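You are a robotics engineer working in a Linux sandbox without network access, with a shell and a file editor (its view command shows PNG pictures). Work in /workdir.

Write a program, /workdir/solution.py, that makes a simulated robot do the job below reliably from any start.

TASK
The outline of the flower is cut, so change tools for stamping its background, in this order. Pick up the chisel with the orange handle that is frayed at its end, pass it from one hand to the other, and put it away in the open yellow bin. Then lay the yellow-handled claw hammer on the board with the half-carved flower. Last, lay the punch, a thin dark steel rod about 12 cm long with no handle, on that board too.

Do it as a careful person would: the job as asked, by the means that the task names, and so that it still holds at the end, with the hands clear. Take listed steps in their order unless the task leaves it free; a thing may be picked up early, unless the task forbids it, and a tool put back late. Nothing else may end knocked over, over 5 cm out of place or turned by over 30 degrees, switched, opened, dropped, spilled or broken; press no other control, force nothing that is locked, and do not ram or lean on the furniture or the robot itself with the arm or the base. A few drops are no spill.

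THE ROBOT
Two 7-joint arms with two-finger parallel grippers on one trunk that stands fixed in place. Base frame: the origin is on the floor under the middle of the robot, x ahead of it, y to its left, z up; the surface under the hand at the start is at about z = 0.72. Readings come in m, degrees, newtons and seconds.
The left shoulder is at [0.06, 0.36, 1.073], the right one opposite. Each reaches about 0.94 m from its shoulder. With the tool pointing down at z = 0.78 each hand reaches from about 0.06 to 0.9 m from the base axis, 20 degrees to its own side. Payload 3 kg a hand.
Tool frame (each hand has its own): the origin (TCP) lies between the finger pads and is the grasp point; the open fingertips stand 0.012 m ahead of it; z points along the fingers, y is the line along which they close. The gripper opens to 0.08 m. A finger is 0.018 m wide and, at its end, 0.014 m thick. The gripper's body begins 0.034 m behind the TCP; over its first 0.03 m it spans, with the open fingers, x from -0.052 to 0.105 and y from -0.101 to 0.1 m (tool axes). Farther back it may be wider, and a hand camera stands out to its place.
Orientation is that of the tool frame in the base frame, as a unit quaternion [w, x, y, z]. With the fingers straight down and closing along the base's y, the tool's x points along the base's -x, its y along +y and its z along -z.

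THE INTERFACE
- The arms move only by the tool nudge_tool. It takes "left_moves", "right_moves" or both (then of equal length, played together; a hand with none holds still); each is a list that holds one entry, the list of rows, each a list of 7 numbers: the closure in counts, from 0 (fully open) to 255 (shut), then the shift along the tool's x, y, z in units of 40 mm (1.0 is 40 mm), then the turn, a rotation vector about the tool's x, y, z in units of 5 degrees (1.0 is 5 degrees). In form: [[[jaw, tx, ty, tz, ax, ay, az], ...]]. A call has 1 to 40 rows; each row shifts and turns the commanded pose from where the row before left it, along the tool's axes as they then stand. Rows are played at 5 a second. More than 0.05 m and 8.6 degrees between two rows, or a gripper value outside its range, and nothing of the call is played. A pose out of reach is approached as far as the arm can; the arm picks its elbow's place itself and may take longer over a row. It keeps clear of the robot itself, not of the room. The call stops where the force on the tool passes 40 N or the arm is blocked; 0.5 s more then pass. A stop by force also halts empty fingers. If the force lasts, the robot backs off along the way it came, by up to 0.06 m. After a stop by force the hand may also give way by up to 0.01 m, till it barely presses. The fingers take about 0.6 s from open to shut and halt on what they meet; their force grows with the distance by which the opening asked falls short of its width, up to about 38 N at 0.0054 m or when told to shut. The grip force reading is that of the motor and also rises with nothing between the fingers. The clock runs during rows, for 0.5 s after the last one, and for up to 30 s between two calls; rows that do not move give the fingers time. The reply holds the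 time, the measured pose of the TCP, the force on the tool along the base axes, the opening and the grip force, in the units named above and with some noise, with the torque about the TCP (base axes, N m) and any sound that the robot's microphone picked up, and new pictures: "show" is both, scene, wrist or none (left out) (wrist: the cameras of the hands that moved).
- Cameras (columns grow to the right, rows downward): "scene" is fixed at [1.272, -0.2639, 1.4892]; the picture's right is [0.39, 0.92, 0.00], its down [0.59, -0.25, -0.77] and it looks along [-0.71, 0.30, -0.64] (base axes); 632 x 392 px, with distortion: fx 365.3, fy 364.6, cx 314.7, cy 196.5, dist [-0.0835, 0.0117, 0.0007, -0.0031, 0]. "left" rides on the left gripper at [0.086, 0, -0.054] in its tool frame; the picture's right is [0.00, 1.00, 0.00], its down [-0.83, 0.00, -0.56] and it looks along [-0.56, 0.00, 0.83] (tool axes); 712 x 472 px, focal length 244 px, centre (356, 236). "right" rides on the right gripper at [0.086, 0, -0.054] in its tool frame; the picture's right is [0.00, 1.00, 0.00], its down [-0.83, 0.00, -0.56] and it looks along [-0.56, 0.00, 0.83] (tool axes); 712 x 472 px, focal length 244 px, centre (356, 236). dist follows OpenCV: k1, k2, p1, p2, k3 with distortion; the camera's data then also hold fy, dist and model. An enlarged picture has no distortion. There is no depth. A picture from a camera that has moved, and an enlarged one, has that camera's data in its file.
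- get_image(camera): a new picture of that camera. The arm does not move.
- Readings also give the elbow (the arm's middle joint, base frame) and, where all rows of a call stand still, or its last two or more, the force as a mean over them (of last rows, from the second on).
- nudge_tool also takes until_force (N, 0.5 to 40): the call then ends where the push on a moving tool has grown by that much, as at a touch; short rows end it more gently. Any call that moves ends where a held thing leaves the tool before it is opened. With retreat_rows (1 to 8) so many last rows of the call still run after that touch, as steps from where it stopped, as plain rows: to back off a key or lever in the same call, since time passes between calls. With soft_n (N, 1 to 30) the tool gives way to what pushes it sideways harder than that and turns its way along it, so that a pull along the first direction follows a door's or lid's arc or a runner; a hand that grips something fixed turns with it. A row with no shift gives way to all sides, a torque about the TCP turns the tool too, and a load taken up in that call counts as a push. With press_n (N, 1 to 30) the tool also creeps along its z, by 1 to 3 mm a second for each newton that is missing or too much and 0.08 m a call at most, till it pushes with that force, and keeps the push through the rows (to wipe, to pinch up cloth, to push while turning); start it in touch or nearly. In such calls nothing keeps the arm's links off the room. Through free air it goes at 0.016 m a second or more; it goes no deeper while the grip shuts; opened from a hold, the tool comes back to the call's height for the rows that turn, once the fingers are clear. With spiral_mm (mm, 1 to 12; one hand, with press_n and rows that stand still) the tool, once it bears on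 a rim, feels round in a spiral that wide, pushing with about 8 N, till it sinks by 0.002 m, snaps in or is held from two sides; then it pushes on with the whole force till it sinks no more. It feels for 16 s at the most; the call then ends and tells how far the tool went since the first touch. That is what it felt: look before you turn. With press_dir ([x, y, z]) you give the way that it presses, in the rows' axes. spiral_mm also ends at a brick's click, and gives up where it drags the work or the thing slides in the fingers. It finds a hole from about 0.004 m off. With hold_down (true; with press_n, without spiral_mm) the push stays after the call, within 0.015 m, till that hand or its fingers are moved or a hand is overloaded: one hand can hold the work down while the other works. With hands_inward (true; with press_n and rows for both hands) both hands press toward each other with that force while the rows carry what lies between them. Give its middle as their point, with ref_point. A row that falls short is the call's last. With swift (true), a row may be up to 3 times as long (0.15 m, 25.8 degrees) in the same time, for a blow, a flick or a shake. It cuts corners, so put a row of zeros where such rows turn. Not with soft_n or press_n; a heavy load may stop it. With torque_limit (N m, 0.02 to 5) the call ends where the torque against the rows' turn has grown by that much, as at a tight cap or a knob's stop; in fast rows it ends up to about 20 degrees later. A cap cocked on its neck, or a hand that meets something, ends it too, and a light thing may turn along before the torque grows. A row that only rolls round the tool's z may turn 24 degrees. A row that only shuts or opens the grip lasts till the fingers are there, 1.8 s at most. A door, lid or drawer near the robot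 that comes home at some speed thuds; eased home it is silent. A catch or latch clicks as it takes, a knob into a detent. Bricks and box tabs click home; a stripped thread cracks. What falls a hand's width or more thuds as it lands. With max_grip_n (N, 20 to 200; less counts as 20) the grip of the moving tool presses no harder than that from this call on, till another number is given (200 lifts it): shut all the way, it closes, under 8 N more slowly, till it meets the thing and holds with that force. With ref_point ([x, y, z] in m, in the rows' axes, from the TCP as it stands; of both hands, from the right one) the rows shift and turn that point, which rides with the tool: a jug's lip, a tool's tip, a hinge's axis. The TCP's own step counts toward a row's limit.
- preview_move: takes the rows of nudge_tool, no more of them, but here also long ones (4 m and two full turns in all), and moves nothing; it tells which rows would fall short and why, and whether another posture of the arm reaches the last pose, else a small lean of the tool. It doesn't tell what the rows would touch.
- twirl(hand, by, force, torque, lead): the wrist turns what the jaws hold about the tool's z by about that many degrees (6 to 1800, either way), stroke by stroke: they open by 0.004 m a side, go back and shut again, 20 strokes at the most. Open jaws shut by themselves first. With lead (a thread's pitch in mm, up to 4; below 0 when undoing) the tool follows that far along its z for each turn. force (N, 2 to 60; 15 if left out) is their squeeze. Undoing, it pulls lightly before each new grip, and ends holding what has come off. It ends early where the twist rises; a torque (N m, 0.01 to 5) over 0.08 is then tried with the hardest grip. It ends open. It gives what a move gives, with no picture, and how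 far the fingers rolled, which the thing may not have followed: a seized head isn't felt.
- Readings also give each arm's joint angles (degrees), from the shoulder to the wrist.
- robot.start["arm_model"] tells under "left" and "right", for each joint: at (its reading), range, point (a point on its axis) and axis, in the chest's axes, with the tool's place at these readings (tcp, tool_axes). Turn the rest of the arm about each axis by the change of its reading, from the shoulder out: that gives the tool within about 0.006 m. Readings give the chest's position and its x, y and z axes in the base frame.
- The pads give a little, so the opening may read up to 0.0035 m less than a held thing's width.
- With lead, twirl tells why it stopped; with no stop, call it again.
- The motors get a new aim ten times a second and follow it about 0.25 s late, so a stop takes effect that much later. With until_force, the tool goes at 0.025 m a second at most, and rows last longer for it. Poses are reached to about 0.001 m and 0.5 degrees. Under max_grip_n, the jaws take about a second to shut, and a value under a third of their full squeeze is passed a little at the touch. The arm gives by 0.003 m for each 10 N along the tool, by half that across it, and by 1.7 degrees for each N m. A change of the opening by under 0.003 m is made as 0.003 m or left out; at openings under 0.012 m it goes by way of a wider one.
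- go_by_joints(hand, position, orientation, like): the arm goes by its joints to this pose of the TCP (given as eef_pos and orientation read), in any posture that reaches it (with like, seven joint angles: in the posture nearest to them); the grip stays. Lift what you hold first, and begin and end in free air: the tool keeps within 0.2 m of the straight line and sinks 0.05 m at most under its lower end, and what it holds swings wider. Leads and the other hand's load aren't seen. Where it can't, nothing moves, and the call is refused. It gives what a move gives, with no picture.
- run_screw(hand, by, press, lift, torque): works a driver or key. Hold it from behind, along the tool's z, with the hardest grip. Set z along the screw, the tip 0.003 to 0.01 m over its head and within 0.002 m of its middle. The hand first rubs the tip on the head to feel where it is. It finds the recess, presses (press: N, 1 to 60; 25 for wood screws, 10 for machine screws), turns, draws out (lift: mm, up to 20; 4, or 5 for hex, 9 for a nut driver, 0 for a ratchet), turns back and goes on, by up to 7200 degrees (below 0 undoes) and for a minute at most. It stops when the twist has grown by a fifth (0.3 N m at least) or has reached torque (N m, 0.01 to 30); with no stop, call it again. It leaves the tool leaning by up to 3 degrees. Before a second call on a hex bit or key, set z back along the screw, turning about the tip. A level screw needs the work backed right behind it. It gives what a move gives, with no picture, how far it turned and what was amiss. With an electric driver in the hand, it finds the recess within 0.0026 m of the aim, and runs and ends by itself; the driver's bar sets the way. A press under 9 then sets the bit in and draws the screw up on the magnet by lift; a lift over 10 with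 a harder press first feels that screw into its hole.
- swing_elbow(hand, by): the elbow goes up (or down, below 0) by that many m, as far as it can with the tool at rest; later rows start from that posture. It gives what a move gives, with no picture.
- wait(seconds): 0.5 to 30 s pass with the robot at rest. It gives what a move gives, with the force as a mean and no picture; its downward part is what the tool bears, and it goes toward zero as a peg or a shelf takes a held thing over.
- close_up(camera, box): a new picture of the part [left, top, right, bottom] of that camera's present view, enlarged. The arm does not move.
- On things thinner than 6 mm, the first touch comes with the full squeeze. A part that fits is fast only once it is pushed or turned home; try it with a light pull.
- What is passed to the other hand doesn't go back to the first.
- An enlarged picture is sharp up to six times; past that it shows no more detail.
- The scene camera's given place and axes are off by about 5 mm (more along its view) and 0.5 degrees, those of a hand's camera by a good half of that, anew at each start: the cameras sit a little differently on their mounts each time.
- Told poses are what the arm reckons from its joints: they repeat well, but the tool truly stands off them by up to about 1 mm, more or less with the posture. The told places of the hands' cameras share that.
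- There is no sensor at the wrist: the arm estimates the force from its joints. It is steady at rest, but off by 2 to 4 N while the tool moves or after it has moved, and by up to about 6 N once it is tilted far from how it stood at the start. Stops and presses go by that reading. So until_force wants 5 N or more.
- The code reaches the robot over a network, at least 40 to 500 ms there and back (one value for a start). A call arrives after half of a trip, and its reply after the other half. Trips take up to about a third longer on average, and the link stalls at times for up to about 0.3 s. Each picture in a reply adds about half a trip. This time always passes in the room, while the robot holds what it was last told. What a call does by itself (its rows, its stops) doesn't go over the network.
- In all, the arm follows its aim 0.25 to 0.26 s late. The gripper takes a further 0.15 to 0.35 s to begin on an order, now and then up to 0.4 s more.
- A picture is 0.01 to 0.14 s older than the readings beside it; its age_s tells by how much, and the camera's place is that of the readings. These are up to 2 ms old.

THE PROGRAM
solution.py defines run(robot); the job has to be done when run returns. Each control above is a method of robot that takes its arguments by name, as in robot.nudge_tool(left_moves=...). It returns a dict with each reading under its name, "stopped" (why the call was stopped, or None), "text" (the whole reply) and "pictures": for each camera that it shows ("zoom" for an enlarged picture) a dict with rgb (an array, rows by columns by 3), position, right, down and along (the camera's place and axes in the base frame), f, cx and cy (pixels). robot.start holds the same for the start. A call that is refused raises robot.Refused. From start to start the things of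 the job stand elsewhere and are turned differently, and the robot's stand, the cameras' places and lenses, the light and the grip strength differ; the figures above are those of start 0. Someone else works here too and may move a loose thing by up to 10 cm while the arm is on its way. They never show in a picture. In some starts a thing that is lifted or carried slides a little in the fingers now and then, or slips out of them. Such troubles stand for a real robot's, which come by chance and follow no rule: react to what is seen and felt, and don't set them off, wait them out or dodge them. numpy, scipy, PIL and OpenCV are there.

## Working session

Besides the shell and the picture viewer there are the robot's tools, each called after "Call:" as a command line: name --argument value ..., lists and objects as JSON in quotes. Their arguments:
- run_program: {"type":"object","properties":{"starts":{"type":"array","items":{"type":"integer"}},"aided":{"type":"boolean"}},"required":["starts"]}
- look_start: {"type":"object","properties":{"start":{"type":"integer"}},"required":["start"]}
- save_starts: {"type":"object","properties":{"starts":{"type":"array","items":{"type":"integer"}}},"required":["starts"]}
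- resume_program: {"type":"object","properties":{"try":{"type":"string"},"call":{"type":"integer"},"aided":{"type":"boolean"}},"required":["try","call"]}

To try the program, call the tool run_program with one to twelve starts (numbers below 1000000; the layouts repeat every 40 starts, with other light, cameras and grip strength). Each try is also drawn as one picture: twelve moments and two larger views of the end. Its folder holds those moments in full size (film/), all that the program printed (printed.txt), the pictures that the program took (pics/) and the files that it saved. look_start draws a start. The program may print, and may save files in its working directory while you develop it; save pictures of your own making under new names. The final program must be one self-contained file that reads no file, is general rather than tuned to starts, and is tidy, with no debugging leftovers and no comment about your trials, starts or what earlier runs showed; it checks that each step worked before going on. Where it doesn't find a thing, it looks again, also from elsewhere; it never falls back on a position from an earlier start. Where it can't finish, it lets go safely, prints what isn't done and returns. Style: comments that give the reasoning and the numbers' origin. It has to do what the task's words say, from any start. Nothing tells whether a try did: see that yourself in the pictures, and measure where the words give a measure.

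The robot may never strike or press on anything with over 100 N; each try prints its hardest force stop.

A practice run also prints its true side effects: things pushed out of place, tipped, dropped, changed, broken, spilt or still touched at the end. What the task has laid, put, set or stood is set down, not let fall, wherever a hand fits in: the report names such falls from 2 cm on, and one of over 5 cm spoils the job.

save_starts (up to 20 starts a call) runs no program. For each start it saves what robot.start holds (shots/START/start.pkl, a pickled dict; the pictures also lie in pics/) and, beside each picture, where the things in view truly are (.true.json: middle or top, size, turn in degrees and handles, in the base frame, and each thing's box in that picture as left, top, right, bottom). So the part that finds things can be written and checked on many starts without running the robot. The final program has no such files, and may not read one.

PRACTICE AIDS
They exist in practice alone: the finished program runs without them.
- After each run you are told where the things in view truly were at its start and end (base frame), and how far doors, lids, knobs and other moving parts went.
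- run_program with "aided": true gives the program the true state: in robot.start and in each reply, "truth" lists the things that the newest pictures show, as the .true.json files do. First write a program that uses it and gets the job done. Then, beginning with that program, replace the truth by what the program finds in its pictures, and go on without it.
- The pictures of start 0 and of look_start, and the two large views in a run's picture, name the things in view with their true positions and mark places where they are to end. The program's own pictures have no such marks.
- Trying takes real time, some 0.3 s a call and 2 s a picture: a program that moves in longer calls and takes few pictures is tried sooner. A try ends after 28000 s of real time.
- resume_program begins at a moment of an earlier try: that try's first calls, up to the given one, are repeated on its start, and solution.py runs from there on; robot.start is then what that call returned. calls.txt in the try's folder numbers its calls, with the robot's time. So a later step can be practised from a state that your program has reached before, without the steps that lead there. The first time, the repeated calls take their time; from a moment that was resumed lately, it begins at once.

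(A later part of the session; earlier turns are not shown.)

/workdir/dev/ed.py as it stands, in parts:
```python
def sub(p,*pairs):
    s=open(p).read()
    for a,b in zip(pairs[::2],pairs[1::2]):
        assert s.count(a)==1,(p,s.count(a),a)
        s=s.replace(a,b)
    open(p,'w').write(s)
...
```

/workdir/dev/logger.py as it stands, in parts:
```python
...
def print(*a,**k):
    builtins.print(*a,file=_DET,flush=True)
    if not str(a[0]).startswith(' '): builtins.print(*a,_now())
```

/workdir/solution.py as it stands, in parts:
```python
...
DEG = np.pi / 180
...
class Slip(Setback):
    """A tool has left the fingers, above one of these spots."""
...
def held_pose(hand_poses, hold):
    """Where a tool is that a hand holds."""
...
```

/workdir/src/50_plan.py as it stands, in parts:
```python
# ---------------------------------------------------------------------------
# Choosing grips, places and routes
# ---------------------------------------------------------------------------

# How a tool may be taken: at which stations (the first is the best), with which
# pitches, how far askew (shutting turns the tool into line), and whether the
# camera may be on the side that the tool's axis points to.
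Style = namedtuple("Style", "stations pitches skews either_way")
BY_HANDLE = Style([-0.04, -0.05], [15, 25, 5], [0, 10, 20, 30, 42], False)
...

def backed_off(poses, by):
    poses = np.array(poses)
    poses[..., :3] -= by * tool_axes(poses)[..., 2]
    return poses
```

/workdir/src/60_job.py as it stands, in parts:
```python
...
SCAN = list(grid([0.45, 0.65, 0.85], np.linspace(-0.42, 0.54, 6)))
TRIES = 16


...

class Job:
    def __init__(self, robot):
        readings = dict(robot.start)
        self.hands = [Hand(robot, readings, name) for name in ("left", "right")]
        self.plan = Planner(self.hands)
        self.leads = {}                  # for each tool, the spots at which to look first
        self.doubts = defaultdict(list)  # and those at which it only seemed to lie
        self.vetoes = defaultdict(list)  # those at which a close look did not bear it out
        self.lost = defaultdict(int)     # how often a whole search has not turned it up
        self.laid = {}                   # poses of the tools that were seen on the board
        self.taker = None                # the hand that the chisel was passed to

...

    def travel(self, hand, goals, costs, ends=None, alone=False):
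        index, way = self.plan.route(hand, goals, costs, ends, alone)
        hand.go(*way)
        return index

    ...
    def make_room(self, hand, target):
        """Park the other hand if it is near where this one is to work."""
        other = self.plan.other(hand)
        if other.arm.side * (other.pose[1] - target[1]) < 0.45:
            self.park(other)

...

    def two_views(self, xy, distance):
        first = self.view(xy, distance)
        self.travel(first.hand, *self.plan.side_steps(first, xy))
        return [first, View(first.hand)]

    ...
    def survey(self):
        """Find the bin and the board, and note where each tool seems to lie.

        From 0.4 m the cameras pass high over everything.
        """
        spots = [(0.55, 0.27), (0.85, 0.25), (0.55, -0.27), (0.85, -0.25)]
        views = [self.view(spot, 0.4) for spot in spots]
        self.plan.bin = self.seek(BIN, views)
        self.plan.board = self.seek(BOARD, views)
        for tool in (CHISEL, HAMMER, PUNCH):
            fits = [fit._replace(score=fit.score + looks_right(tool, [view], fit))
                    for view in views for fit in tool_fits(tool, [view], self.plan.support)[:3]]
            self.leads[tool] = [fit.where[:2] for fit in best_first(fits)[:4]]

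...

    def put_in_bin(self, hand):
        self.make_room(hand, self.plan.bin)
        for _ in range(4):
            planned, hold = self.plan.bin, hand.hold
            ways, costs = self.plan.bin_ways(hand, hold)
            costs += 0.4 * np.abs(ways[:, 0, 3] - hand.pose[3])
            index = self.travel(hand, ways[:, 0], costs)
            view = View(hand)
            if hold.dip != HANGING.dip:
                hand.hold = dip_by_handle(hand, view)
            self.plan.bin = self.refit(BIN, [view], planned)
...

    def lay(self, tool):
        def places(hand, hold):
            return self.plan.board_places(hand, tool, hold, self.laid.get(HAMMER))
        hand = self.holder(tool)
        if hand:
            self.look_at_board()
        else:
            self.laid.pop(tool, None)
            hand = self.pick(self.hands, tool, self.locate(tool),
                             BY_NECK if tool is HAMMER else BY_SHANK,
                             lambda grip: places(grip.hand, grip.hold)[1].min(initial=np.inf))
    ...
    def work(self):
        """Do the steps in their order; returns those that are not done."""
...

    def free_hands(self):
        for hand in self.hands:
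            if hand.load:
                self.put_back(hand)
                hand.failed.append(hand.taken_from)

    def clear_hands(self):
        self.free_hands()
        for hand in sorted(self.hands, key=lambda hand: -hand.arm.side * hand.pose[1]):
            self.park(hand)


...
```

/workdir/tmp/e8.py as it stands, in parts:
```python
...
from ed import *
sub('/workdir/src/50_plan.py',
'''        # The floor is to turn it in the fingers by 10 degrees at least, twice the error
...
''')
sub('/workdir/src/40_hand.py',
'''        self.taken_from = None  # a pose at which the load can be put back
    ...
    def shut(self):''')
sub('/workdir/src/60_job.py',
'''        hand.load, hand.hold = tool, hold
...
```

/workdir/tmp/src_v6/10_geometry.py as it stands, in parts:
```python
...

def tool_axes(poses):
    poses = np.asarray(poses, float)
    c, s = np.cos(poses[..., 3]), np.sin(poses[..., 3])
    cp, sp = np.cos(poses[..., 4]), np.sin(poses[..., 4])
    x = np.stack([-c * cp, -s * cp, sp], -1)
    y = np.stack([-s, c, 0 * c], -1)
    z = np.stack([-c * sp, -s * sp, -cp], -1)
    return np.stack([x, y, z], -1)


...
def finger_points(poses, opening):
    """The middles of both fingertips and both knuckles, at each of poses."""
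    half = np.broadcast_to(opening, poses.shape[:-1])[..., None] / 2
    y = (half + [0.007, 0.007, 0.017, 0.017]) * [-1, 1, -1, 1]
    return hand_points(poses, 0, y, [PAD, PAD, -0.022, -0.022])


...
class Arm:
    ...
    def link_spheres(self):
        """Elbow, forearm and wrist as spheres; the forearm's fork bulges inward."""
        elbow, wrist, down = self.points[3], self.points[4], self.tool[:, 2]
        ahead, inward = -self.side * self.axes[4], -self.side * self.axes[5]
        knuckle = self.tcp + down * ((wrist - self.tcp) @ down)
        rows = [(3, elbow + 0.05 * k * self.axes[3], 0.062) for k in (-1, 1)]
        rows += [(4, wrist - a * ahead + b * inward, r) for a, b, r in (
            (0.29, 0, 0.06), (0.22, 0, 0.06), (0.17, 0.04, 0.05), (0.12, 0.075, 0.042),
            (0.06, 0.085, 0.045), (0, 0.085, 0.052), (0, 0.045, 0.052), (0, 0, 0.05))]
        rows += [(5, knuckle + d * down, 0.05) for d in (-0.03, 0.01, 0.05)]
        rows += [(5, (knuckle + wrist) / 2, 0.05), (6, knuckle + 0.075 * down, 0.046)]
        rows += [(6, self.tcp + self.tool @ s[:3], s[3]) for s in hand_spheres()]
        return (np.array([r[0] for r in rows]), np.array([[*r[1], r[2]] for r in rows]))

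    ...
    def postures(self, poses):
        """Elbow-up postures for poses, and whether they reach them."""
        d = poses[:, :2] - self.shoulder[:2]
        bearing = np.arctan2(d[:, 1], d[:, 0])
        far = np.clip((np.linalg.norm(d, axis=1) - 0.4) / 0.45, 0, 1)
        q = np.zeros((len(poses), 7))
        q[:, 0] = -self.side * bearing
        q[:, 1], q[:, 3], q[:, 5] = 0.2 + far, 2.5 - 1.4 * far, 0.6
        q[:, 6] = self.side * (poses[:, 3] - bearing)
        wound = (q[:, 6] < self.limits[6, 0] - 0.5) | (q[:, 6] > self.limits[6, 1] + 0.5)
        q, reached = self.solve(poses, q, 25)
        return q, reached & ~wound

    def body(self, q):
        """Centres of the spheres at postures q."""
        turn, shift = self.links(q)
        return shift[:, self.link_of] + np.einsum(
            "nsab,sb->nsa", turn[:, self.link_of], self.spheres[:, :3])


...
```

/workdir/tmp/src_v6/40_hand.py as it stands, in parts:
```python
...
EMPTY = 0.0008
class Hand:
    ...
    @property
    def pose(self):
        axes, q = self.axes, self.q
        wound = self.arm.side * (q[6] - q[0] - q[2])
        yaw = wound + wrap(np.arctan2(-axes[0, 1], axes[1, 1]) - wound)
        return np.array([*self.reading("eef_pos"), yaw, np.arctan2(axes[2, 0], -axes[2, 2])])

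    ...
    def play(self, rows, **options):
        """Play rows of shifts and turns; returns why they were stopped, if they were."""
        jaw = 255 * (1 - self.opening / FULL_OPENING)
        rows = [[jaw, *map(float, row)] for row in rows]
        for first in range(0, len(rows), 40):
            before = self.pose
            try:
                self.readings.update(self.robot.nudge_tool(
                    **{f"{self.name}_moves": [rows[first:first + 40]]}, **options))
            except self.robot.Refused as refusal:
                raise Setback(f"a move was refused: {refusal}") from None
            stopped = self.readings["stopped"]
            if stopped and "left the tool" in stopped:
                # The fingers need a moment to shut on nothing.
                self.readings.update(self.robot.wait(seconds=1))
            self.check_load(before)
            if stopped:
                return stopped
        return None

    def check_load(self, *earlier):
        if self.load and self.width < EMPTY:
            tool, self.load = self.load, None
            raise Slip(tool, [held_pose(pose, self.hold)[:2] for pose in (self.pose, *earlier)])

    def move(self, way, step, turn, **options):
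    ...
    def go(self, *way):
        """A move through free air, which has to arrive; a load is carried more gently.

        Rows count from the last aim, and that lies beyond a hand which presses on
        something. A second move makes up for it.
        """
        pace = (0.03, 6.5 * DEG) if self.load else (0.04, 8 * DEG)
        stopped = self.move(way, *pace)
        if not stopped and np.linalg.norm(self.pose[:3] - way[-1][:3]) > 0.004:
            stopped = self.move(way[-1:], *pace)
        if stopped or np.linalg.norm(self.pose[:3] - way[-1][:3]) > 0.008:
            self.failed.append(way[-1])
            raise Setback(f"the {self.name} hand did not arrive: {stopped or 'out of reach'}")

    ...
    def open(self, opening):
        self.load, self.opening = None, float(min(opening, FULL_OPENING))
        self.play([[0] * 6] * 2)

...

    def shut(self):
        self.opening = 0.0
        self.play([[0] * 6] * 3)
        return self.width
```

Call:
run_program --starts '[400,401,402,403,404,405,406,407,408,409,410,411]' --aided false

```text
start 400: the program ran to its end; ended at 323 s after 140 calls; force stops 0; side effects: none; picture: runs/036_start400/film.png
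truly, at the start (base frame, m): flat chisel with the frayed handle middle [0.676, -0.275, 0.734], turned 100.0 degrees; offcut bin middle [0.51, 0.32, 0.783], turned 90.0 degrees; claw hammer middle [0.797, 0.091, 0.734], turned 102.0 degrees; half-carved flower board middle [0.449, -0.184, 0.729], turned -88.0 degrees; matting punch middle [0.84, 0.27, 0.725], turned 54.0 degrees; folded sanding pad middle [0.688, -0.169, 0.724]; pink table cover middle [0.591, -0.175, 0.699], its own corners [[0.968, -0.453, 0.595], [0.968, 0.22, 0.72], [0.347, 0.208, 0.595], [0.311, -0.483, 0.56]], 76% lying open; wrapped sweet middle [0.721, 0.002, 0.726], turned 140.0 degrees
truly, at the end (base frame, m): flat chisel with the frayed handle middle [0.5, 0.305, 0.736], turned -162.0 degrees; offcut bin middle [0.509, 0.321, 0.783], turned 89.0 degrees; claw hammer middle [0.444, -0.198, 0.752], turned -179.0 degrees; half-carved flower board middle [0.449, -0.185, 0.729], turned -88.0 degrees; matting punch middle [0.513, -0.208, 0.743], turned 91.0 degrees; practice blank middle [0.445, 0.65, 0.729], turned 92.0 degrees; pencil middle [0.555, 0.56, 0.724], turned 93.0 degrees; wood chip middle [0.41, 0.455, 0.721], turned -105.0 degrees; wood chip middle [0.52, 0.445, 0.721], turned -161.0 degrees; wooden mallet middle [0.75, 0.755, 0.75], turned -178.0 degrees
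truly, parts that move: right bench drawer slides from 0 (shut) to 300 (open) mm: 0 at the start, 0 to 0 on the way, 0 at the end
Once more: the punch slipped out of the fingers.
Once more: the punch slipped out of the fingers.
Once more: the punch slipped out of the fingers.
The job is done.

start 401: the program ran to its end; ended at 419 s after 170 calls; force stops 0; side effects: none; picture: runs/036_start401/film.png
truly, at the start (base frame, m): flat chisel with the frayed handle middle [0.727, -0.375, 0.734], turned 100.0 degrees; offcut bin middle [0.522, 0.202, 0.783], turned -16.0 degrees; claw hammer middle [0.847, -0.009, 0.734], turned 102.0 degrees; half-carved flower board middle [0.524, -0.264, 0.729], turned 84.0 degrees; matting punch middle [0.949, 0.223, 0.725], turned -15.0 degrees; pink table cover middle [0.642, -0.275, 0.699], its own corners [[1.018, -0.553, 0.595], [1.018, 0.12, 0.72], [0.4, 0.108, 0.595], [0.362, -0.583, 0.56]], 76% lying open; folded sanding pad middle [0.738, -0.269, 0.724]; wrapped sweet middle [0.771, -0.098, 0.726], turned 140.0 degrees
truly, at the end (base frame, m): flat chisel with the frayed handle middle [0.534, 0.2, 0.736], turned 61.0 degrees; offcut bin middle [0.522, 0.202, 0.783], turned -17.0 degrees; claw hammer middle [0.528, -0.252, 0.752], turned -8.0 degrees; half-carved flower board middle [0.524, -0.265, 0.729], turned 84.0 degrees; matting punch middle [0.583, -0.25, 0.743], turned 83.0 degrees; practice blank middle [0.495, 0.55, 0.729], turned 92.0 degrees; pencil middle [0.605, 0.46, 0.724], turned 93.0 degrees; wood chip middle [0.46, 0.355, 0.721], turned -105.0 degrees
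truly, parts that move: right bench drawer slides from 0 (shut) to 300 (open) mm: 0 at the start, 0 to 0 on the way, 0 at the end
Once more: the punch slipped out of the fingers.
Once more: the punch slipped out of the fingers.
Once more: the punch slipped out of the fingers.
Once more: the punch slipped out of the fingers.
Once more: the punch slipped out of the fingers.
The job is done.

start 402: the program ran to its end; ended at 253 s after 95 calls; force stops 0; side effects: none; picture: runs/036_start402/film.png
truly, at the start (base frame, m): flat chisel with the frayed handle middle [0.678, -0.325, 0.734], turned 101.0 degrees; offcut bin middle [0.463, 0.267, 0.783], turned -81.0 degrees; claw hammer middle [0.797, 0.041, 0.734], turned 102.0 degrees; half-carved flower board middle [0.458, -0.326, 0.729], turned -96.0 degrees; matting punch middle [0.788, 0.265, 0.725], turned 19.0 degrees; wrapped sweet middle [0.721, -0.048, 0.726], turned 140.0 degrees; gouge middle [0.746, 0.403, 0.732], turned -179.0 degrees; folded sanding pad middle [0.688, -0.219, 0.724]; pink table cover middle [0.592, -0.225, 0.699], its own corners [[0.968, -0.503, 0.595], [0.968, 0.17, 0.72], [0.344, 0.158, 0.595], [0.312, -0.536, 0.561]], 76% lying open
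truly, at the end (base frame, m): flat chisel with the frayed handle middle [0.474, 0.28, 0.736], turned -13.0 degrees; offcut bin middle [0.464, 0.266, 0.783], turned -81.0 degrees; claw hammer middle [0.47, -0.314, 0.752], turned -6.0 degrees; half-carved flower board middle [0.459, -0.327, 0.729], turned -96.0 degrees; matting punch middle [0.41, -0.285, 0.743], turned 84.0 degrees; practice blank middle [0.445, 0.6, 0.729], turned 92.0 degrees; pencil middle [0.555, 0.51, 0.724], turned 93.0 degrees; wood chip middle [0.595, 0.64, 0.721], turned 95.0 degrees; wooden mallet middle [0.75, 0.705, 0.75], turned -178.0 degrees
truly, parts that move: left bench drawer slides from 0 (shut) to 300 (open) mm: 0 at the start, 0 to 0 on the way, 0 at the end; right bench drawer slides from 0 (shut) to 300 (open) mm: 0 at the start, 0 to 0 on the way, 0 at the end
The job is done.

start 403: the program ran to its end; ended at 275 s after 95 calls; force stops 0; side effects: none; picture: runs/036_start403/film.png
truly, at the start (base frame, m): flat chisel with the frayed handle middle [0.728, -0.325, 0.734], turned 101.0 degrees; offcut bin middle [0.516, 0.235, 0.783], turned -34.0 degrees; claw hammer middle [0.847, 0.041, 0.734], turned 102.0 degrees; half-carved flower board middle [0.543, -0.135, 0.729], turned 91.0 degrees; matting punch middle [0.867, 0.311, 0.725], turned 29.0 degrees; pink table cover middle [0.641, -0.225, 0.699], its own corners [[1.018, -0.503, 0.595], [1.018, 0.17, 0.72], [0.397, 0.158, 0.595], [0.363, -0.537, 0.561]], 76% lying open; folded sanding pad middle [0.738, -0.219, 0.724]
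truly, at the end (base frame, m): flat chisel with the frayed handle middle [0.529, 0.234, 0.736], turned 44.0 degrees; offcut bin middle [0.516, 0.235, 0.783], turned -34.0 degrees; claw hammer middle [0.544, -0.136, 0.752], turned 0.0 degrees; half-carved flower board middle [0.542, -0.134, 0.729], turned 91.0 degrees; matting punch middle [0.6, -0.17, 0.744], turned 91.0 degrees; practice blank middle [0.495, 0.6, 0.729], turned 92.0 degrees; pencil middle [0.605, 0.51, 0.724], turned 93.0 degrees; wood chip middle [0.645, 0.64, 0.721], turned 95.0 degrees
truly, parts that move: right bench drawer slides from 0 (shut) to 300 (open) mm: 0 at the start, 0 to 0 on the way, 0 at the end
The job is done.

start 404: the program ran to its end; ended at 249 s after 95 calls; force stops 0; side effects: none; picture: runs/036_start404/film.png
truly, at the start (base frame, m): flat chisel with the frayed handle middle [0.626, -0.325, 0.734], turned 100.0 degrees; offcut bin middle [0.419, 0.269, 0.783], turned 80.0 degrees; claw hammer middle [0.747, 0.041, 0.734], turned 102.0 degrees; half-carved flower board middle [0.457, -0.122, 0.729], turned -88.0 degrees; matting punch middle [0.897, 0.222, 0.725], turned -129.0 degrees; folded sanding pad middle [0.638, -0.219, 0.724]; pink table cover middle [0.542, -0.225, 0.699], its own corners [[0.918, -0.503, 0.595], [0.918, 0.17, 0.72], [0.298, 0.158, 0.595], [0.263, -0.537, 0.561]], 76% lying open; wrapped sweet middle [0.671, -0.048, 0.726], turned 140.0 degrees
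truly, at the end (base frame, m): flat chisel with the frayed handle middle [0.429, 0.267, 0.737], turned -26.0 degrees; offcut bin middle [0.419, 0.269, 0.783], turned 79.0 degrees; claw hammer middle [0.463, -0.118, 0.752], turned 0.0 degrees; half-carved flower board middle [0.457, -0.122, 0.729], turned -88.0 degrees; matting punch middle [0.506, -0.085, 0.743], turned -79.0 degrees; practice blank middle [0.395, 0.6, 0.729], turned 92.0 degrees; wood chip middle [0.545, 0.64, 0.721], turned 95.0 degrees; pencil middle [0.505, 0.51, 0.724], turned 93.0 degrees; wooden mallet middle [0.7, 0.705, 0.75], turned -178.0 degrees
The job is done.

start 405: the program ran to its end; ended at 268 s after 105 calls; force stops 0; side effects: none; picture: runs/036_start405/film.png
truly, at the start (base frame, m): flat chisel with the frayed handle middle [0.676, -0.325, 0.734], turned 100.0 degrees; offcut bin middle [0.459, 0.217, 0.783], turned -21.0 degrees; claw hammer middle [0.797, 0.041, 0.734], turned 102.0 degrees; half-carved flower board middle [0.488, -0.192, 0.729], turned -100.0 degrees; matting punch middle [0.778, 0.303, 0.725], turned 46.0 degrees; pink table cover middle [0.591, -0.225, 0.699], its own corners [[0.968, -0.503, 0.595], [0.968, 0.17, 0.72], [0.345, 0.158, 0.595], [0.311, -0.529, 0.56]], 76% lying open; folded sanding pad middle [0.688, -0.219, 0.724]; wood chip middle [0.52, 0.395, 0.721], turned -161.0 degrees
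truly, at the end (base frame, m): flat chisel with the frayed handle middle [0.407, 0.214, 0.766], turned -113.0 degrees; offcut bin middle [0.456, 0.212, 0.783], turned -19.0 degrees; claw hammer middle [0.483, -0.194, 0.752], turned 170.0 degrees; half-carved flower board middle [0.488, -0.193, 0.729], turned -100.0 degrees; matting punch middle [0.557, -0.173, 0.743], turned -100.0 degrees; practice blank middle [0.445, 0.6, 0.729], turned 92.0 degrees; pencil middle [0.555, 0.51, 0.724], turned 93.0 degrees; wooden mallet middle [0.75, 0.705, 0.75], turned -178.0 degrees
Once more: the chisel slipped out of the fingers.
Once more: the punch slipped out of the fingers.
The job is done.

start 406: the program ran to its end; ended at 261 s after 100 calls; force stops 0; side effects: none; picture: runs/036_start406/film.png
truly, at the start (base frame, m): flat chisel with the frayed handle middle [0.578, -0.275, 0.734], turned 101.0 degrees; offcut bin middle [0.581, 0.329, 0.782], turned 90.0 degrees; claw hammer middle [0.697, 0.091, 0.734], turned 102.0 degrees; half-carved flower board middle [0.357, -0.153, 0.729], turned 71.0 degrees; matting punch middle [0.815, 0.304, 0.725], turned 109.0 degrees; folded sanding pad middle [0.588, -0.169, 0.724]; wood chip middle [0.42, 0.445, 0.721], turned -161.0 degrees; gouge middle [0.646, 0.453, 0.732], turned -179.0 degrees; pink table cover middle [0.491, -0.175, 0.699], its own corners [[0.868, -0.453, 0.595], [0.868, 0.22, 0.72], [0.247, 0.208, 0.595], [0.209, -0.477, 0.559]], 76% lying open; pencil middle [0.455, 0.56, 0.724], turned 93.0 degrees; narrow chisel middle [0.681, 0.501, 0.732], turned -174.0 degrees; wrapped sweet middle [0.621, 0.002, 0.726], turned 140.0 degrees
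truly, at the end (base frame, m): flat chisel with the frayed handle middle [0.579, 0.311, 0.736], turned -163.0 degrees; offcut bin middle [0.581, 0.329, 0.783], turned 90.0 degrees; claw hammer middle [0.353, -0.155, 0.752], turned 160.0 degrees; half-carved flower board middle [0.357, -0.153, 0.729], turned 71.0 degrees; matting punch middle [0.419, -0.172, 0.743], turned 70.0 degrees; practice blank middle [0.345, 0.65, 0.729], turned 92.0 degrees; pencil middle [0.455, 0.56, 0.724], turned 93.0 degrees; wood chip middle [0.495, 0.69, 0.721], turned 95.0 degrees; wooden mallet middle [0.65, 0.755, 0.75], turned -178.0 degrees; diamond honing plate middle [0.67, 0.625, 0.728], turned -180.0 degrees
truly, parts that move: left bench drawer slides from 0 (shut) to 300 (open) mm: 0 at the start, 0 to 0 on the way, 0 at the end; right bench drawer slides from 0 (shut) to 300 (open) mm: 0 at the start, 0 to 0 on the way, 0 at the end
The job is done.

start 407: the program ran to its end; ended at 315 s after 110 calls; force stops 0; side effects: none; picture: runs/036_start407/film.png
truly, at the start (base frame, m): flat chisel with the frayed handle middle [0.677, -0.375, 0.734], turned 100.0 degrees; offcut bin middle [0.567, 0.228, 0.783], turned -82.0 degrees; claw hammer middle [0.797, -0.009, 0.734], turned 102.0 degrees; half-carved flower board middle [0.543, -0.211, 0.729], turned 90.0 degrees; matting punch middle [0.895, 0.233, 0.725], turned 94.0 degrees; pink table cover middle [0.592, -0.275, 0.699], its own corners [[0.968, -0.553, 0.595], [0.968, 0.12, 0.72], [0.347, 0.108, 0.595], [0.311, -0.582, 0.56]], 76% lying open; folded sanding pad middle [0.688, -0.269, 0.724]; wood chip middle [0.52, 0.345, 0.721], turned -161.0 degrees
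truly, at the end (base frame, m): flat chisel with the frayed handle middle [0.573, 0.209, 0.736], turned -6.0 degrees; offcut bin middle [0.567, 0.228, 0.783], turned -82.0 degrees; claw hammer middle [0.551, -0.198, 0.752], turned -1.0 degrees; half-carved flower board middle [0.543, -0.211, 0.729], turned 90.0 degrees; matting punch middle [0.607, -0.212, 0.743], turned 89.0 degrees; practice blank middle [0.445, 0.55, 0.729], turned 92.0 degrees; pencil middle [0.555, 0.46, 0.724], turned 93.0 degrees; wooden mallet middle [0.75, 0.655, 0.75], turned -178.0 degrees
Once more: the punch lay where no hand could take it.
The job is done.

start 408: the program ran to its end; ended at 277 s after 104 calls; force stops 0; side effects: none; picture: runs/036_start408/film.png
truly, at the start (base frame, m): flat chisel with the frayed handle middle [0.778, -0.375, 0.734], turned 101.0 degrees; offcut bin middle [0.575, 0.154, 0.783], turned 43.0 degrees; claw hammer middle [0.897, -0.009, 0.734], turned 102.0 degrees; half-carved flower board middle [0.529, -0.391, 0.729], turned 94.0 degrees; matting punch middle [0.823, 0.247, 0.725], turned -30.0 degrees; wood chip middle [0.62, 0.345, 0.721], turned -161.0 degrees; wood chip middle [0.51, 0.355, 0.721], turned -105.0 degrees; pencil middle [0.655, 0.46, 0.724], turned 93.0 degrees; gouge middle [0.846, 0.353, 0.732], turned -179.0 degrees
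truly, at the end (base frame, m): flat chisel with the frayed handle middle [0.569, 0.167, 0.736], turned 113.0 degrees; offcut bin middle [0.569, 0.153, 0.783], turned 44.0 degrees; claw hammer middle [0.525, -0.409, 0.752], turned -177.0 degrees; half-carved flower board middle [0.529, -0.391, 0.729], turned 94.0 degrees; matting punch middle [0.587, -0.365, 0.743], turned -87.0 degrees; practice blank middle [0.545, 0.55, 0.729], turned 92.0 degrees
Once more: the chisel slipped out of the fingers.
Once more: the punch slipped out of the fingers.
The job is done.

start 409: the program ran to its end; ended at 260 s after 96 calls; force stops 0; side effects: none; picture: runs/036_start409/film.png
truly, at the start (base frame, m): flat chisel with the frayed handle middle [0.778, -0.275, 0.734], turned 101.0 degrees; offcut bin middle [0.574, 0.268, 0.783], turned -148.0 degrees; claw hammer middle [0.897, 0.091, 0.734], turned 102.0 degrees; half-carved flower board middle [0.561, -0.224, 0.729], turned 67.0 degrees; matting punch middle [0.821, 0.348, 0.725], turned 180.0 degrees; wood chip middle [0.51, 0.455, 0.721], turned -105.0 degrees
truly, at the end (base frame, m): flat chisel with the frayed handle middle [0.575, 0.253, 0.736], turned -33.0 degrees; offcut bin middle [0.574, 0.268, 0.783], turned -148.0 degrees; claw hammer middle [0.571, -0.215, 0.752], turned -24.0 degrees; half-carved flower board middle [0.562, -0.224, 0.729], turned 67.0 degrees; matting punch middle [0.516, -0.174, 0.743], turned 66.0 degrees; practice blank middle [0.545, 0.65, 0.729], turned 92.0 degrees; pencil middle [0.655, 0.56, 0.724], turned 93.0 degrees
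The job is done.

start 410: the program ran to its end; ended at 260 s after 95 calls; force stops 0; side effects: none; picture: runs/036_start410/film.png
truly, at the start (base frame, m): flat chisel with the frayed handle middle [0.777, -0.325, 0.734], turned 100.0 degrees; offcut bin middle [0.58, 0.268, 0.783], turned -111.0 degrees; claw hammer middle [0.897, 0.041, 0.734], turned 102.0 degrees; half-carved flower board middle [0.582, -0.206, 0.729], turned 105.0 degrees; matting punch middle [0.943, 0.268, 0.725], turned 149.0 degrees; wood chip middle [0.62, 0.395, 0.721], turned -161.0 degrees; pencil middle [0.655, 0.51, 0.724], turned 93.0 degrees; pink table cover middle [0.692, -0.225, 0.699], its own corners [[1.068, -0.503, 0.595], [1.068, 0.17, 0.72], [0.447, 0.158, 0.595], [0.414, -0.537, 0.561]], 76% lying open; folded sanding pad middle [0.788, -0.219, 0.724]; gouge middle [0.846, 0.404, 0.732], turned -179.0 degrees
truly, at the end (base frame, m): offcut bin middle [0.58, 0.268, 0.783], turned -110.0 degrees; claw hammer middle [0.582, -0.229, 0.752], turned -167.0 degrees; half-carved flower board middle [0.582, -0.207, 0.729], turned 105.0 degrees; matting punch middle [0.627, -0.113, 0.743], turned 107.0 degrees; practice blank middle [0.545, 0.6, 0.729], turned 92.0 degrees; pencil middle [0.655, 0.51, 0.724], turned 93.0 degrees
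truly, parts that move: right bench drawer slides from 0 (shut) to 300 (open) mm: 0 at the start, 0 to 0 on the way, 0 at the end
The job is done.

start 411: the program ran to its end; ended at 295 s after 120 calls; force stops 0; side effects: none; picture: runs/036_start411/film.png
truly, at the start (base frame, m): flat chisel with the frayed handle middle [0.727, -0.375, 0.734], turned 100.0 degrees; offcut bin middle [0.529, 0.242, 0.783], turned 89.0 degrees; claw hammer middle [0.847, -0.009, 0.734], turned 102.0 degrees; half-carved flower board middle [0.519, -0.267, 0.729], turned -107.0 degrees; matting punch middle [0.827, 0.253, 0.725], turned 172.0 degrees; wood chip middle [0.46, 0.355, 0.721], turned -105.0 degrees; pink table cover middle [0.642, -0.275, 0.699], its own corners [[1.018, -0.553, 0.595], [1.018, 0.12, 0.72], [0.397, 0.108, 0.595], [0.364, -0.587, 0.561]], 76% lying open; gouge middle [0.796, 0.353, 0.732], turned -179.0 degrees; pencil middle [0.605, 0.46, 0.724], turned 93.0 degrees
truly, at the end (base frame, m): flat chisel with the frayed handle middle [0.596, 0.233, 0.771], turned -41.0 degrees; offcut bin middle [0.531, 0.241, 0.783], turned 91.0 degrees; claw hammer middle [0.53, -0.259, 0.752], turned -17.0 degrees; half-carved flower board middle [0.52, -0.267, 0.729], turned -107.0 degrees; matting punch middle [0.469, -0.251, 0.743], turned 73.0 degrees; practice blank middle [0.495, 0.55, 0.729], turned 92.0 degrees; pencil middle [0.605, 0.46, 0.724], turned 93.0 degrees
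Once more: the chisel slipped out of the fingers.
Once more: the chisel slipped out of the fingers.
The job is done.
```

View /workdir/runs/036_start411/film.png

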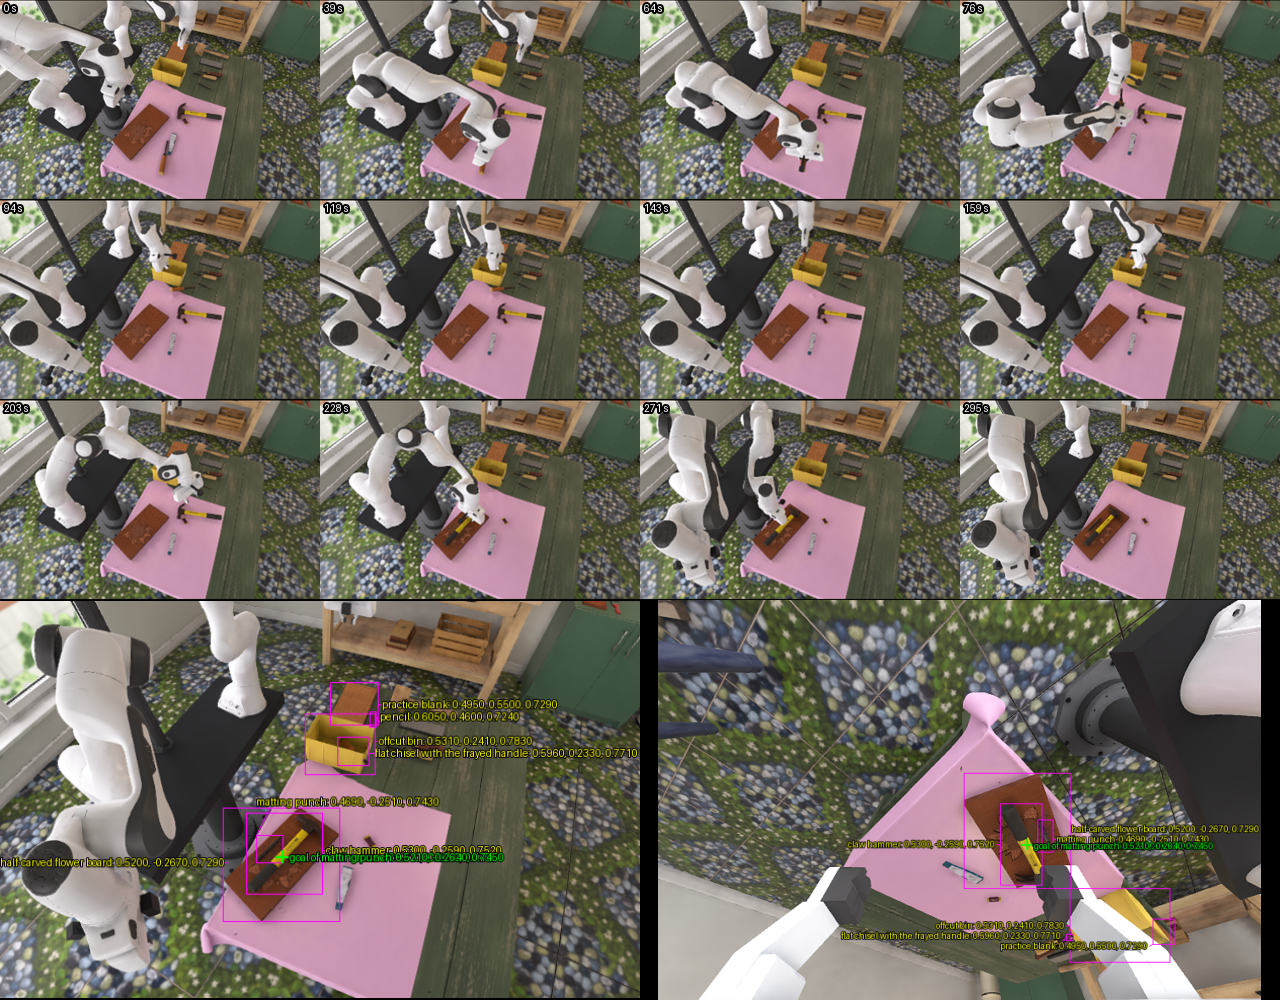

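```bash
cd /workdir; ls runs/036_start411 runs/036_start411/pics runs/036_start411/film; ls runs/036_start405/pics runs/036_start410/pics | tr '\n' ' '
```

```text
runs/036_start411:
calls.txt
film
film.png
pics
printed.txt
solution.py

runs/036_start411/film:
00_0s.png
01_39s.png
02_64s.png
03_76s.png
04_94s.png
05_119s.png
06_143s.png
07_159s.png
08_203s.png
09_228s.png
10_271s.png
11_295s.png

runs/036_start411/pics:
000_left.json
000_left.png
000_right.json
000_right.png
000_scene.json
000_scene.png
002_left.json
002_left.png
004_left.json
004_left.png
007_right.json
007_right.png
009_right.json
009_right.png
012_right.json
012_right.png
014_right.json
014_right.png
018_right.json
018_right.png
020_right.json
020_right.png
026_right.json
026_right.png
034_right.json
034_right.png
047_left.json
047_left.png
049_left.json
049_left.png
052_left.json
052_left.png
054_left.json
054_left.png
058_left.json
058_left.png
061_left.json
061_left.png
067_left.json
067_left.png
069_left.json
069_left.png
071_left.json
071_left.png
081_left.json
081_left.png
084_left.json
084_left.png
087_left.json
087_left.png
089_left.json
089_left.png
094_right.json
094_right.png
096_right.json
096_right.png
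100_right.json
100_right.png
102_right.json
102_right.png
109_right.json
109_right.png
117_right.json
117_right.png
119_left.json
119_left.png
122_left.json
122_left.png
125_left.json
125_left.png
128_left.json
128_left.png
136_left.json
136_left.png
145_right.json
145_right.png
runs/036_start405/pics: 000_left.json 000_left.png 000_right.json 000_right.png 000_scene.json 000_scene.png 002_left.json 002_left.png 004_left.json 004_left.png 007_right.json 007_right.png 009_right.json 009_right.png 012_right.json 012_right.png 014_right.json 014_right.png 018_right.json 018_right.png 021_right.json 021_right.png 027_right.json 027_right.png 035_right.json 035_right.png 043_left.json 043_left.png 052_left.json 052_left.png 054_left.json 054_left.png 057_left.json 057_left.png 059_left.json 059_left.png 064_right.json 064_right.png 067_right.json 067_right.png 074_right.json 074_right.png 083_right.json 083_right.png 086_left.json 086_left.png 089_left.json 089_left.png 093_left.json 093_left.png 095_left.json 095_left.png 105_left.json 105_left.png 107_left.json 107_left.png 111_left.json 111_left.png 113_left.json 113_left.png 120_left.json 120_left.png 128_right.json 128_right.png  runs/036_start410/pics: 000_left.json 000_left.png 000_right.json 000_right.png 000_scene.json 000_scene.png 002_left.json 002_left.png 004_left.json 004_left.png 007_right.json 007_right.png 009_right.json 009_right.png 012_right.json 012_right.png 014_right.json 014_right.png 018_right.json 018_right.png 020_right.json 020_right.png 027_right.json 027_right.png 034_right.json 034_right.png 042_left.json 042_left.png 056_left.json 056_left.png 059_left.json 059_left.png 063_left.json 063_left.png 065_left.json 065_left.png 070_right.json 070_right.png 073_right.json 073_right.png 081_right.json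 081_right.png 089_right.json 089_right.png 092_left.json 092_left.png 094_left.json 094_left.png 097_left.json 097_left.png 100_left.json 100_left.png 108_left.json 108_left.png 116_right.json 116_right.png 
```

```bash
cd /workdir; cat > dev/mp.py <<'E'
import sys,cv2,numpy as np,glob
ims=[]
for a in sys.argv[1:]:
    run,k=a.split(':'); f=glob.glob(f"/workdir/runs/{run.replace('_','_start')}/pics/{k}_*.png")[0]
    im=cv2.resize(cv2.imread(f),(712,472)); cv2.putText(im,a,(5,18),0,0.55,(255,255,255),2); ims.append(im)
n=2 if len(ims)<=4 else 3
while len(ims)%n: ims.append(0*ims[0])
m=np.vstack([np.hstack(ims[i:i+n]) for i in range(0,len(ims),n)])
cv2.imwrite('/workdir/tmp/m.png',m if n==2 else cv2.resize(m,None,fx=0.8,fy=0.8,interpolation=cv2.INTER_AREA))
E
python3 dev/mp.py 036_411:087 036_411:089 036_411:119 036_405:057 036_405:059 036_410:059
```

```text
(no output)
```

View /workdir/tmp/m.png

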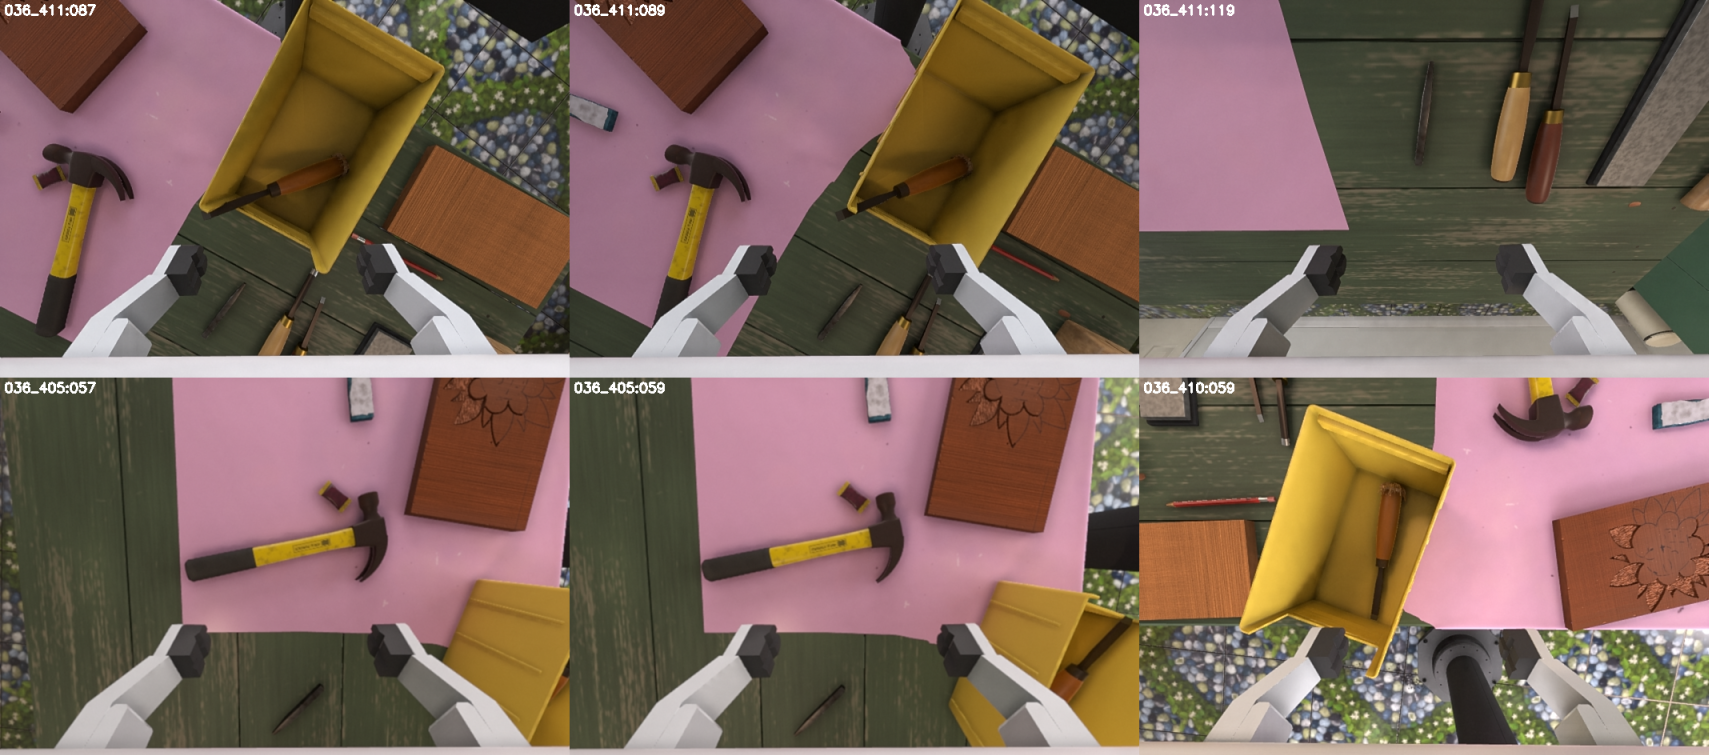

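```bash
cd /workdir; python3 - <<'E'
import sys; sys.path.insert(0,'dev')
from ed import *
sub('src/10_geometry.py',
'''def tool_axes(poses):
''','''def tool_axes(poses):
    """The tool frame's axes, as columns, at each of poses."""
''',
'''    """The middles of both fingertips and both knuckles, at each of poses."""
''','''    """The middles of both fingertips and both knuckles, at each of poses.

    A fingertip is 0.014 m thick; toward the body the finger bends 0.01 m outward.
    """
''',
'''        """Elbow, forearm and wrist as spheres; the forearm's fork bulges inward."""
''','''        """Elbow, forearm and wrist as spheres, sized from pictures; the forearm bulges inward."""
''',
'''        far = np.clip((np.linalg.norm(d, axis=1) - 0.4) / 0.45, 0, 1)
''','''        # First guess: turned toward the pose, and the straighter the farther that is.
        far = np.clip((np.linalg.norm(d, axis=1) - 0.4) / 0.45, 0, 1)
''')
sub('src/40_hand.py',
'''    def pose(self):
''','''    def pose(self):
        """The five numbers; the joints about the vertical tell how yaw is wound."""
''',
'''        """Play rows of shifts and turns; returns why they were stopped, if they were."""
''','''        """Play rows of shifts and turns, 40 to a call; returns why they stopped, if they did."""
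''',
'''    def check_load(self, *earlier):
        if self.load and self.width < EMPTY:
            tool, self.load = self.load, None
            raise Slip(tool, [held_pose(pose, self.hold)[:2] for pose in (self.pose, *earlier)])
''','''    def check_load(self, *passed):
        """Fingers that have shut on nothing have lost their load, here or at a pose passed."""
        if self.load and self.width < EMPTY:
            tool, self.load = self.load, None
            raise Slip(tool, [held_pose(pose, self.hold)[:2] for pose in (self.pose, *passed)])
''',
'''        pace = (0.03, 6.5 * DEG) if self.load else (0.04, 8 * DEG)
''','''        pace = (0.03, 6.5 * DEG) if self.load else (0.04, 8 * DEG)  # limit: 0.05 m, 8.6 degrees
''',
'''    def shut(self):
''','''    def shut(self):
        """Shut with the full force, which steel and hardwood bear; returns the opening."""
''')
sub('src/50_plan.py',
'''# Choosing grips, places and routes
# ---------------------------------------------------------------------------
''','''# Choosing grips, places and routes
# ---------------------------------------------------------------------------
# Every choice is made by listing the options and adding up costs. What is out
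# of reach or would collide costs infinity, so the weights only rank safe
# options: about 1 for a slight drawback, such as a grip 30 degrees askew, and
# about 4 for having no margin left.
''',
'''# camera may be on the side that the tool's axis points to.
''','''# camera may be on the side that the tool's axis points to. The first station is
# where the tool balances, or the blade's end; pitches and skews are in degrees.
''',
'''def backed_off(poses, by):
''','''def backed_off(poses, by):
    """The poses, drawn back along the fingers."""
''')
sub('src/60_job.py',
'''TRIES = 16
''','''
# For one step. Every slip or drag uses up a try, and several may come in a row.
TRIES = 16
''',
'''class Job:
    def __init__''','''class Job:
    """The steps, and what has been learnt about the bench on the way."""

    def __init__''',
'''    def travel(self, hand, goals, costs, ends=None, alone=False):
''','''    def travel(self, hand, goals, costs, ends=None, alone=False):
        """Go to the best of the goals that there is a clear way to; returns its index."""
''',
'''        """Park the other hand if it is near where this one is to work."""
''','''        """Park the other hand if it is within two hands' widths of where this one is to work."""
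''',
'''    def two_views(self, xy, distance):
''','''    def two_views(self, xy, distance):
        """Two pictures a step apart, which together tell heights as well."""
''',
'''        From 0.4 m the cameras pass high over everything.
''','''        Four looks take in the bench before the robot. From 0.4 m the cameras
        pass high over everything.
''',
'''    def put_in_bin(self, hand):
''','''    def put_in_bin(self, hand):
        """Look at the bin from over its rim, lower the chisel till its butt bears, and let go."""
''',
'''    def lay(self, tool):
''','''    def lay(self, tool):
        """Lay the hammer or the punch on the board, and see that it lies there."""
''',
'''    def free_hands(self):
''','''    def free_hands(self):
        """Set down whatever is held, where it was taken from."""
''',
'''    def clear_hands(self):
''','''    def clear_hands(self):
        """Let go safely and park both hands, first the one that is nearer its own side."""
''')
E
awk 'length>100{print FILENAME": "FNR": "length}' src/*.py; dev/build.sh; python3 - <<'E'
import ast
def strip(p):
    t=ast.parse(open(p).read().replace('earlier','passed'))
    for n in ast.walk(t):
        if isinstance(n,(ast.FunctionDef,ast.ClassDef,ast.Module)) and ast.get_docstring(n): n.body=n.body[1:]
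    return ast.dump(t)
print('same code:',strip('/workdir/solution.py')==strip('/workdir/tmp/solution_v7.py'))
E
cp solution.py tmp/solution_v8.py
```

```text
1908 solution.py
same code: True
```

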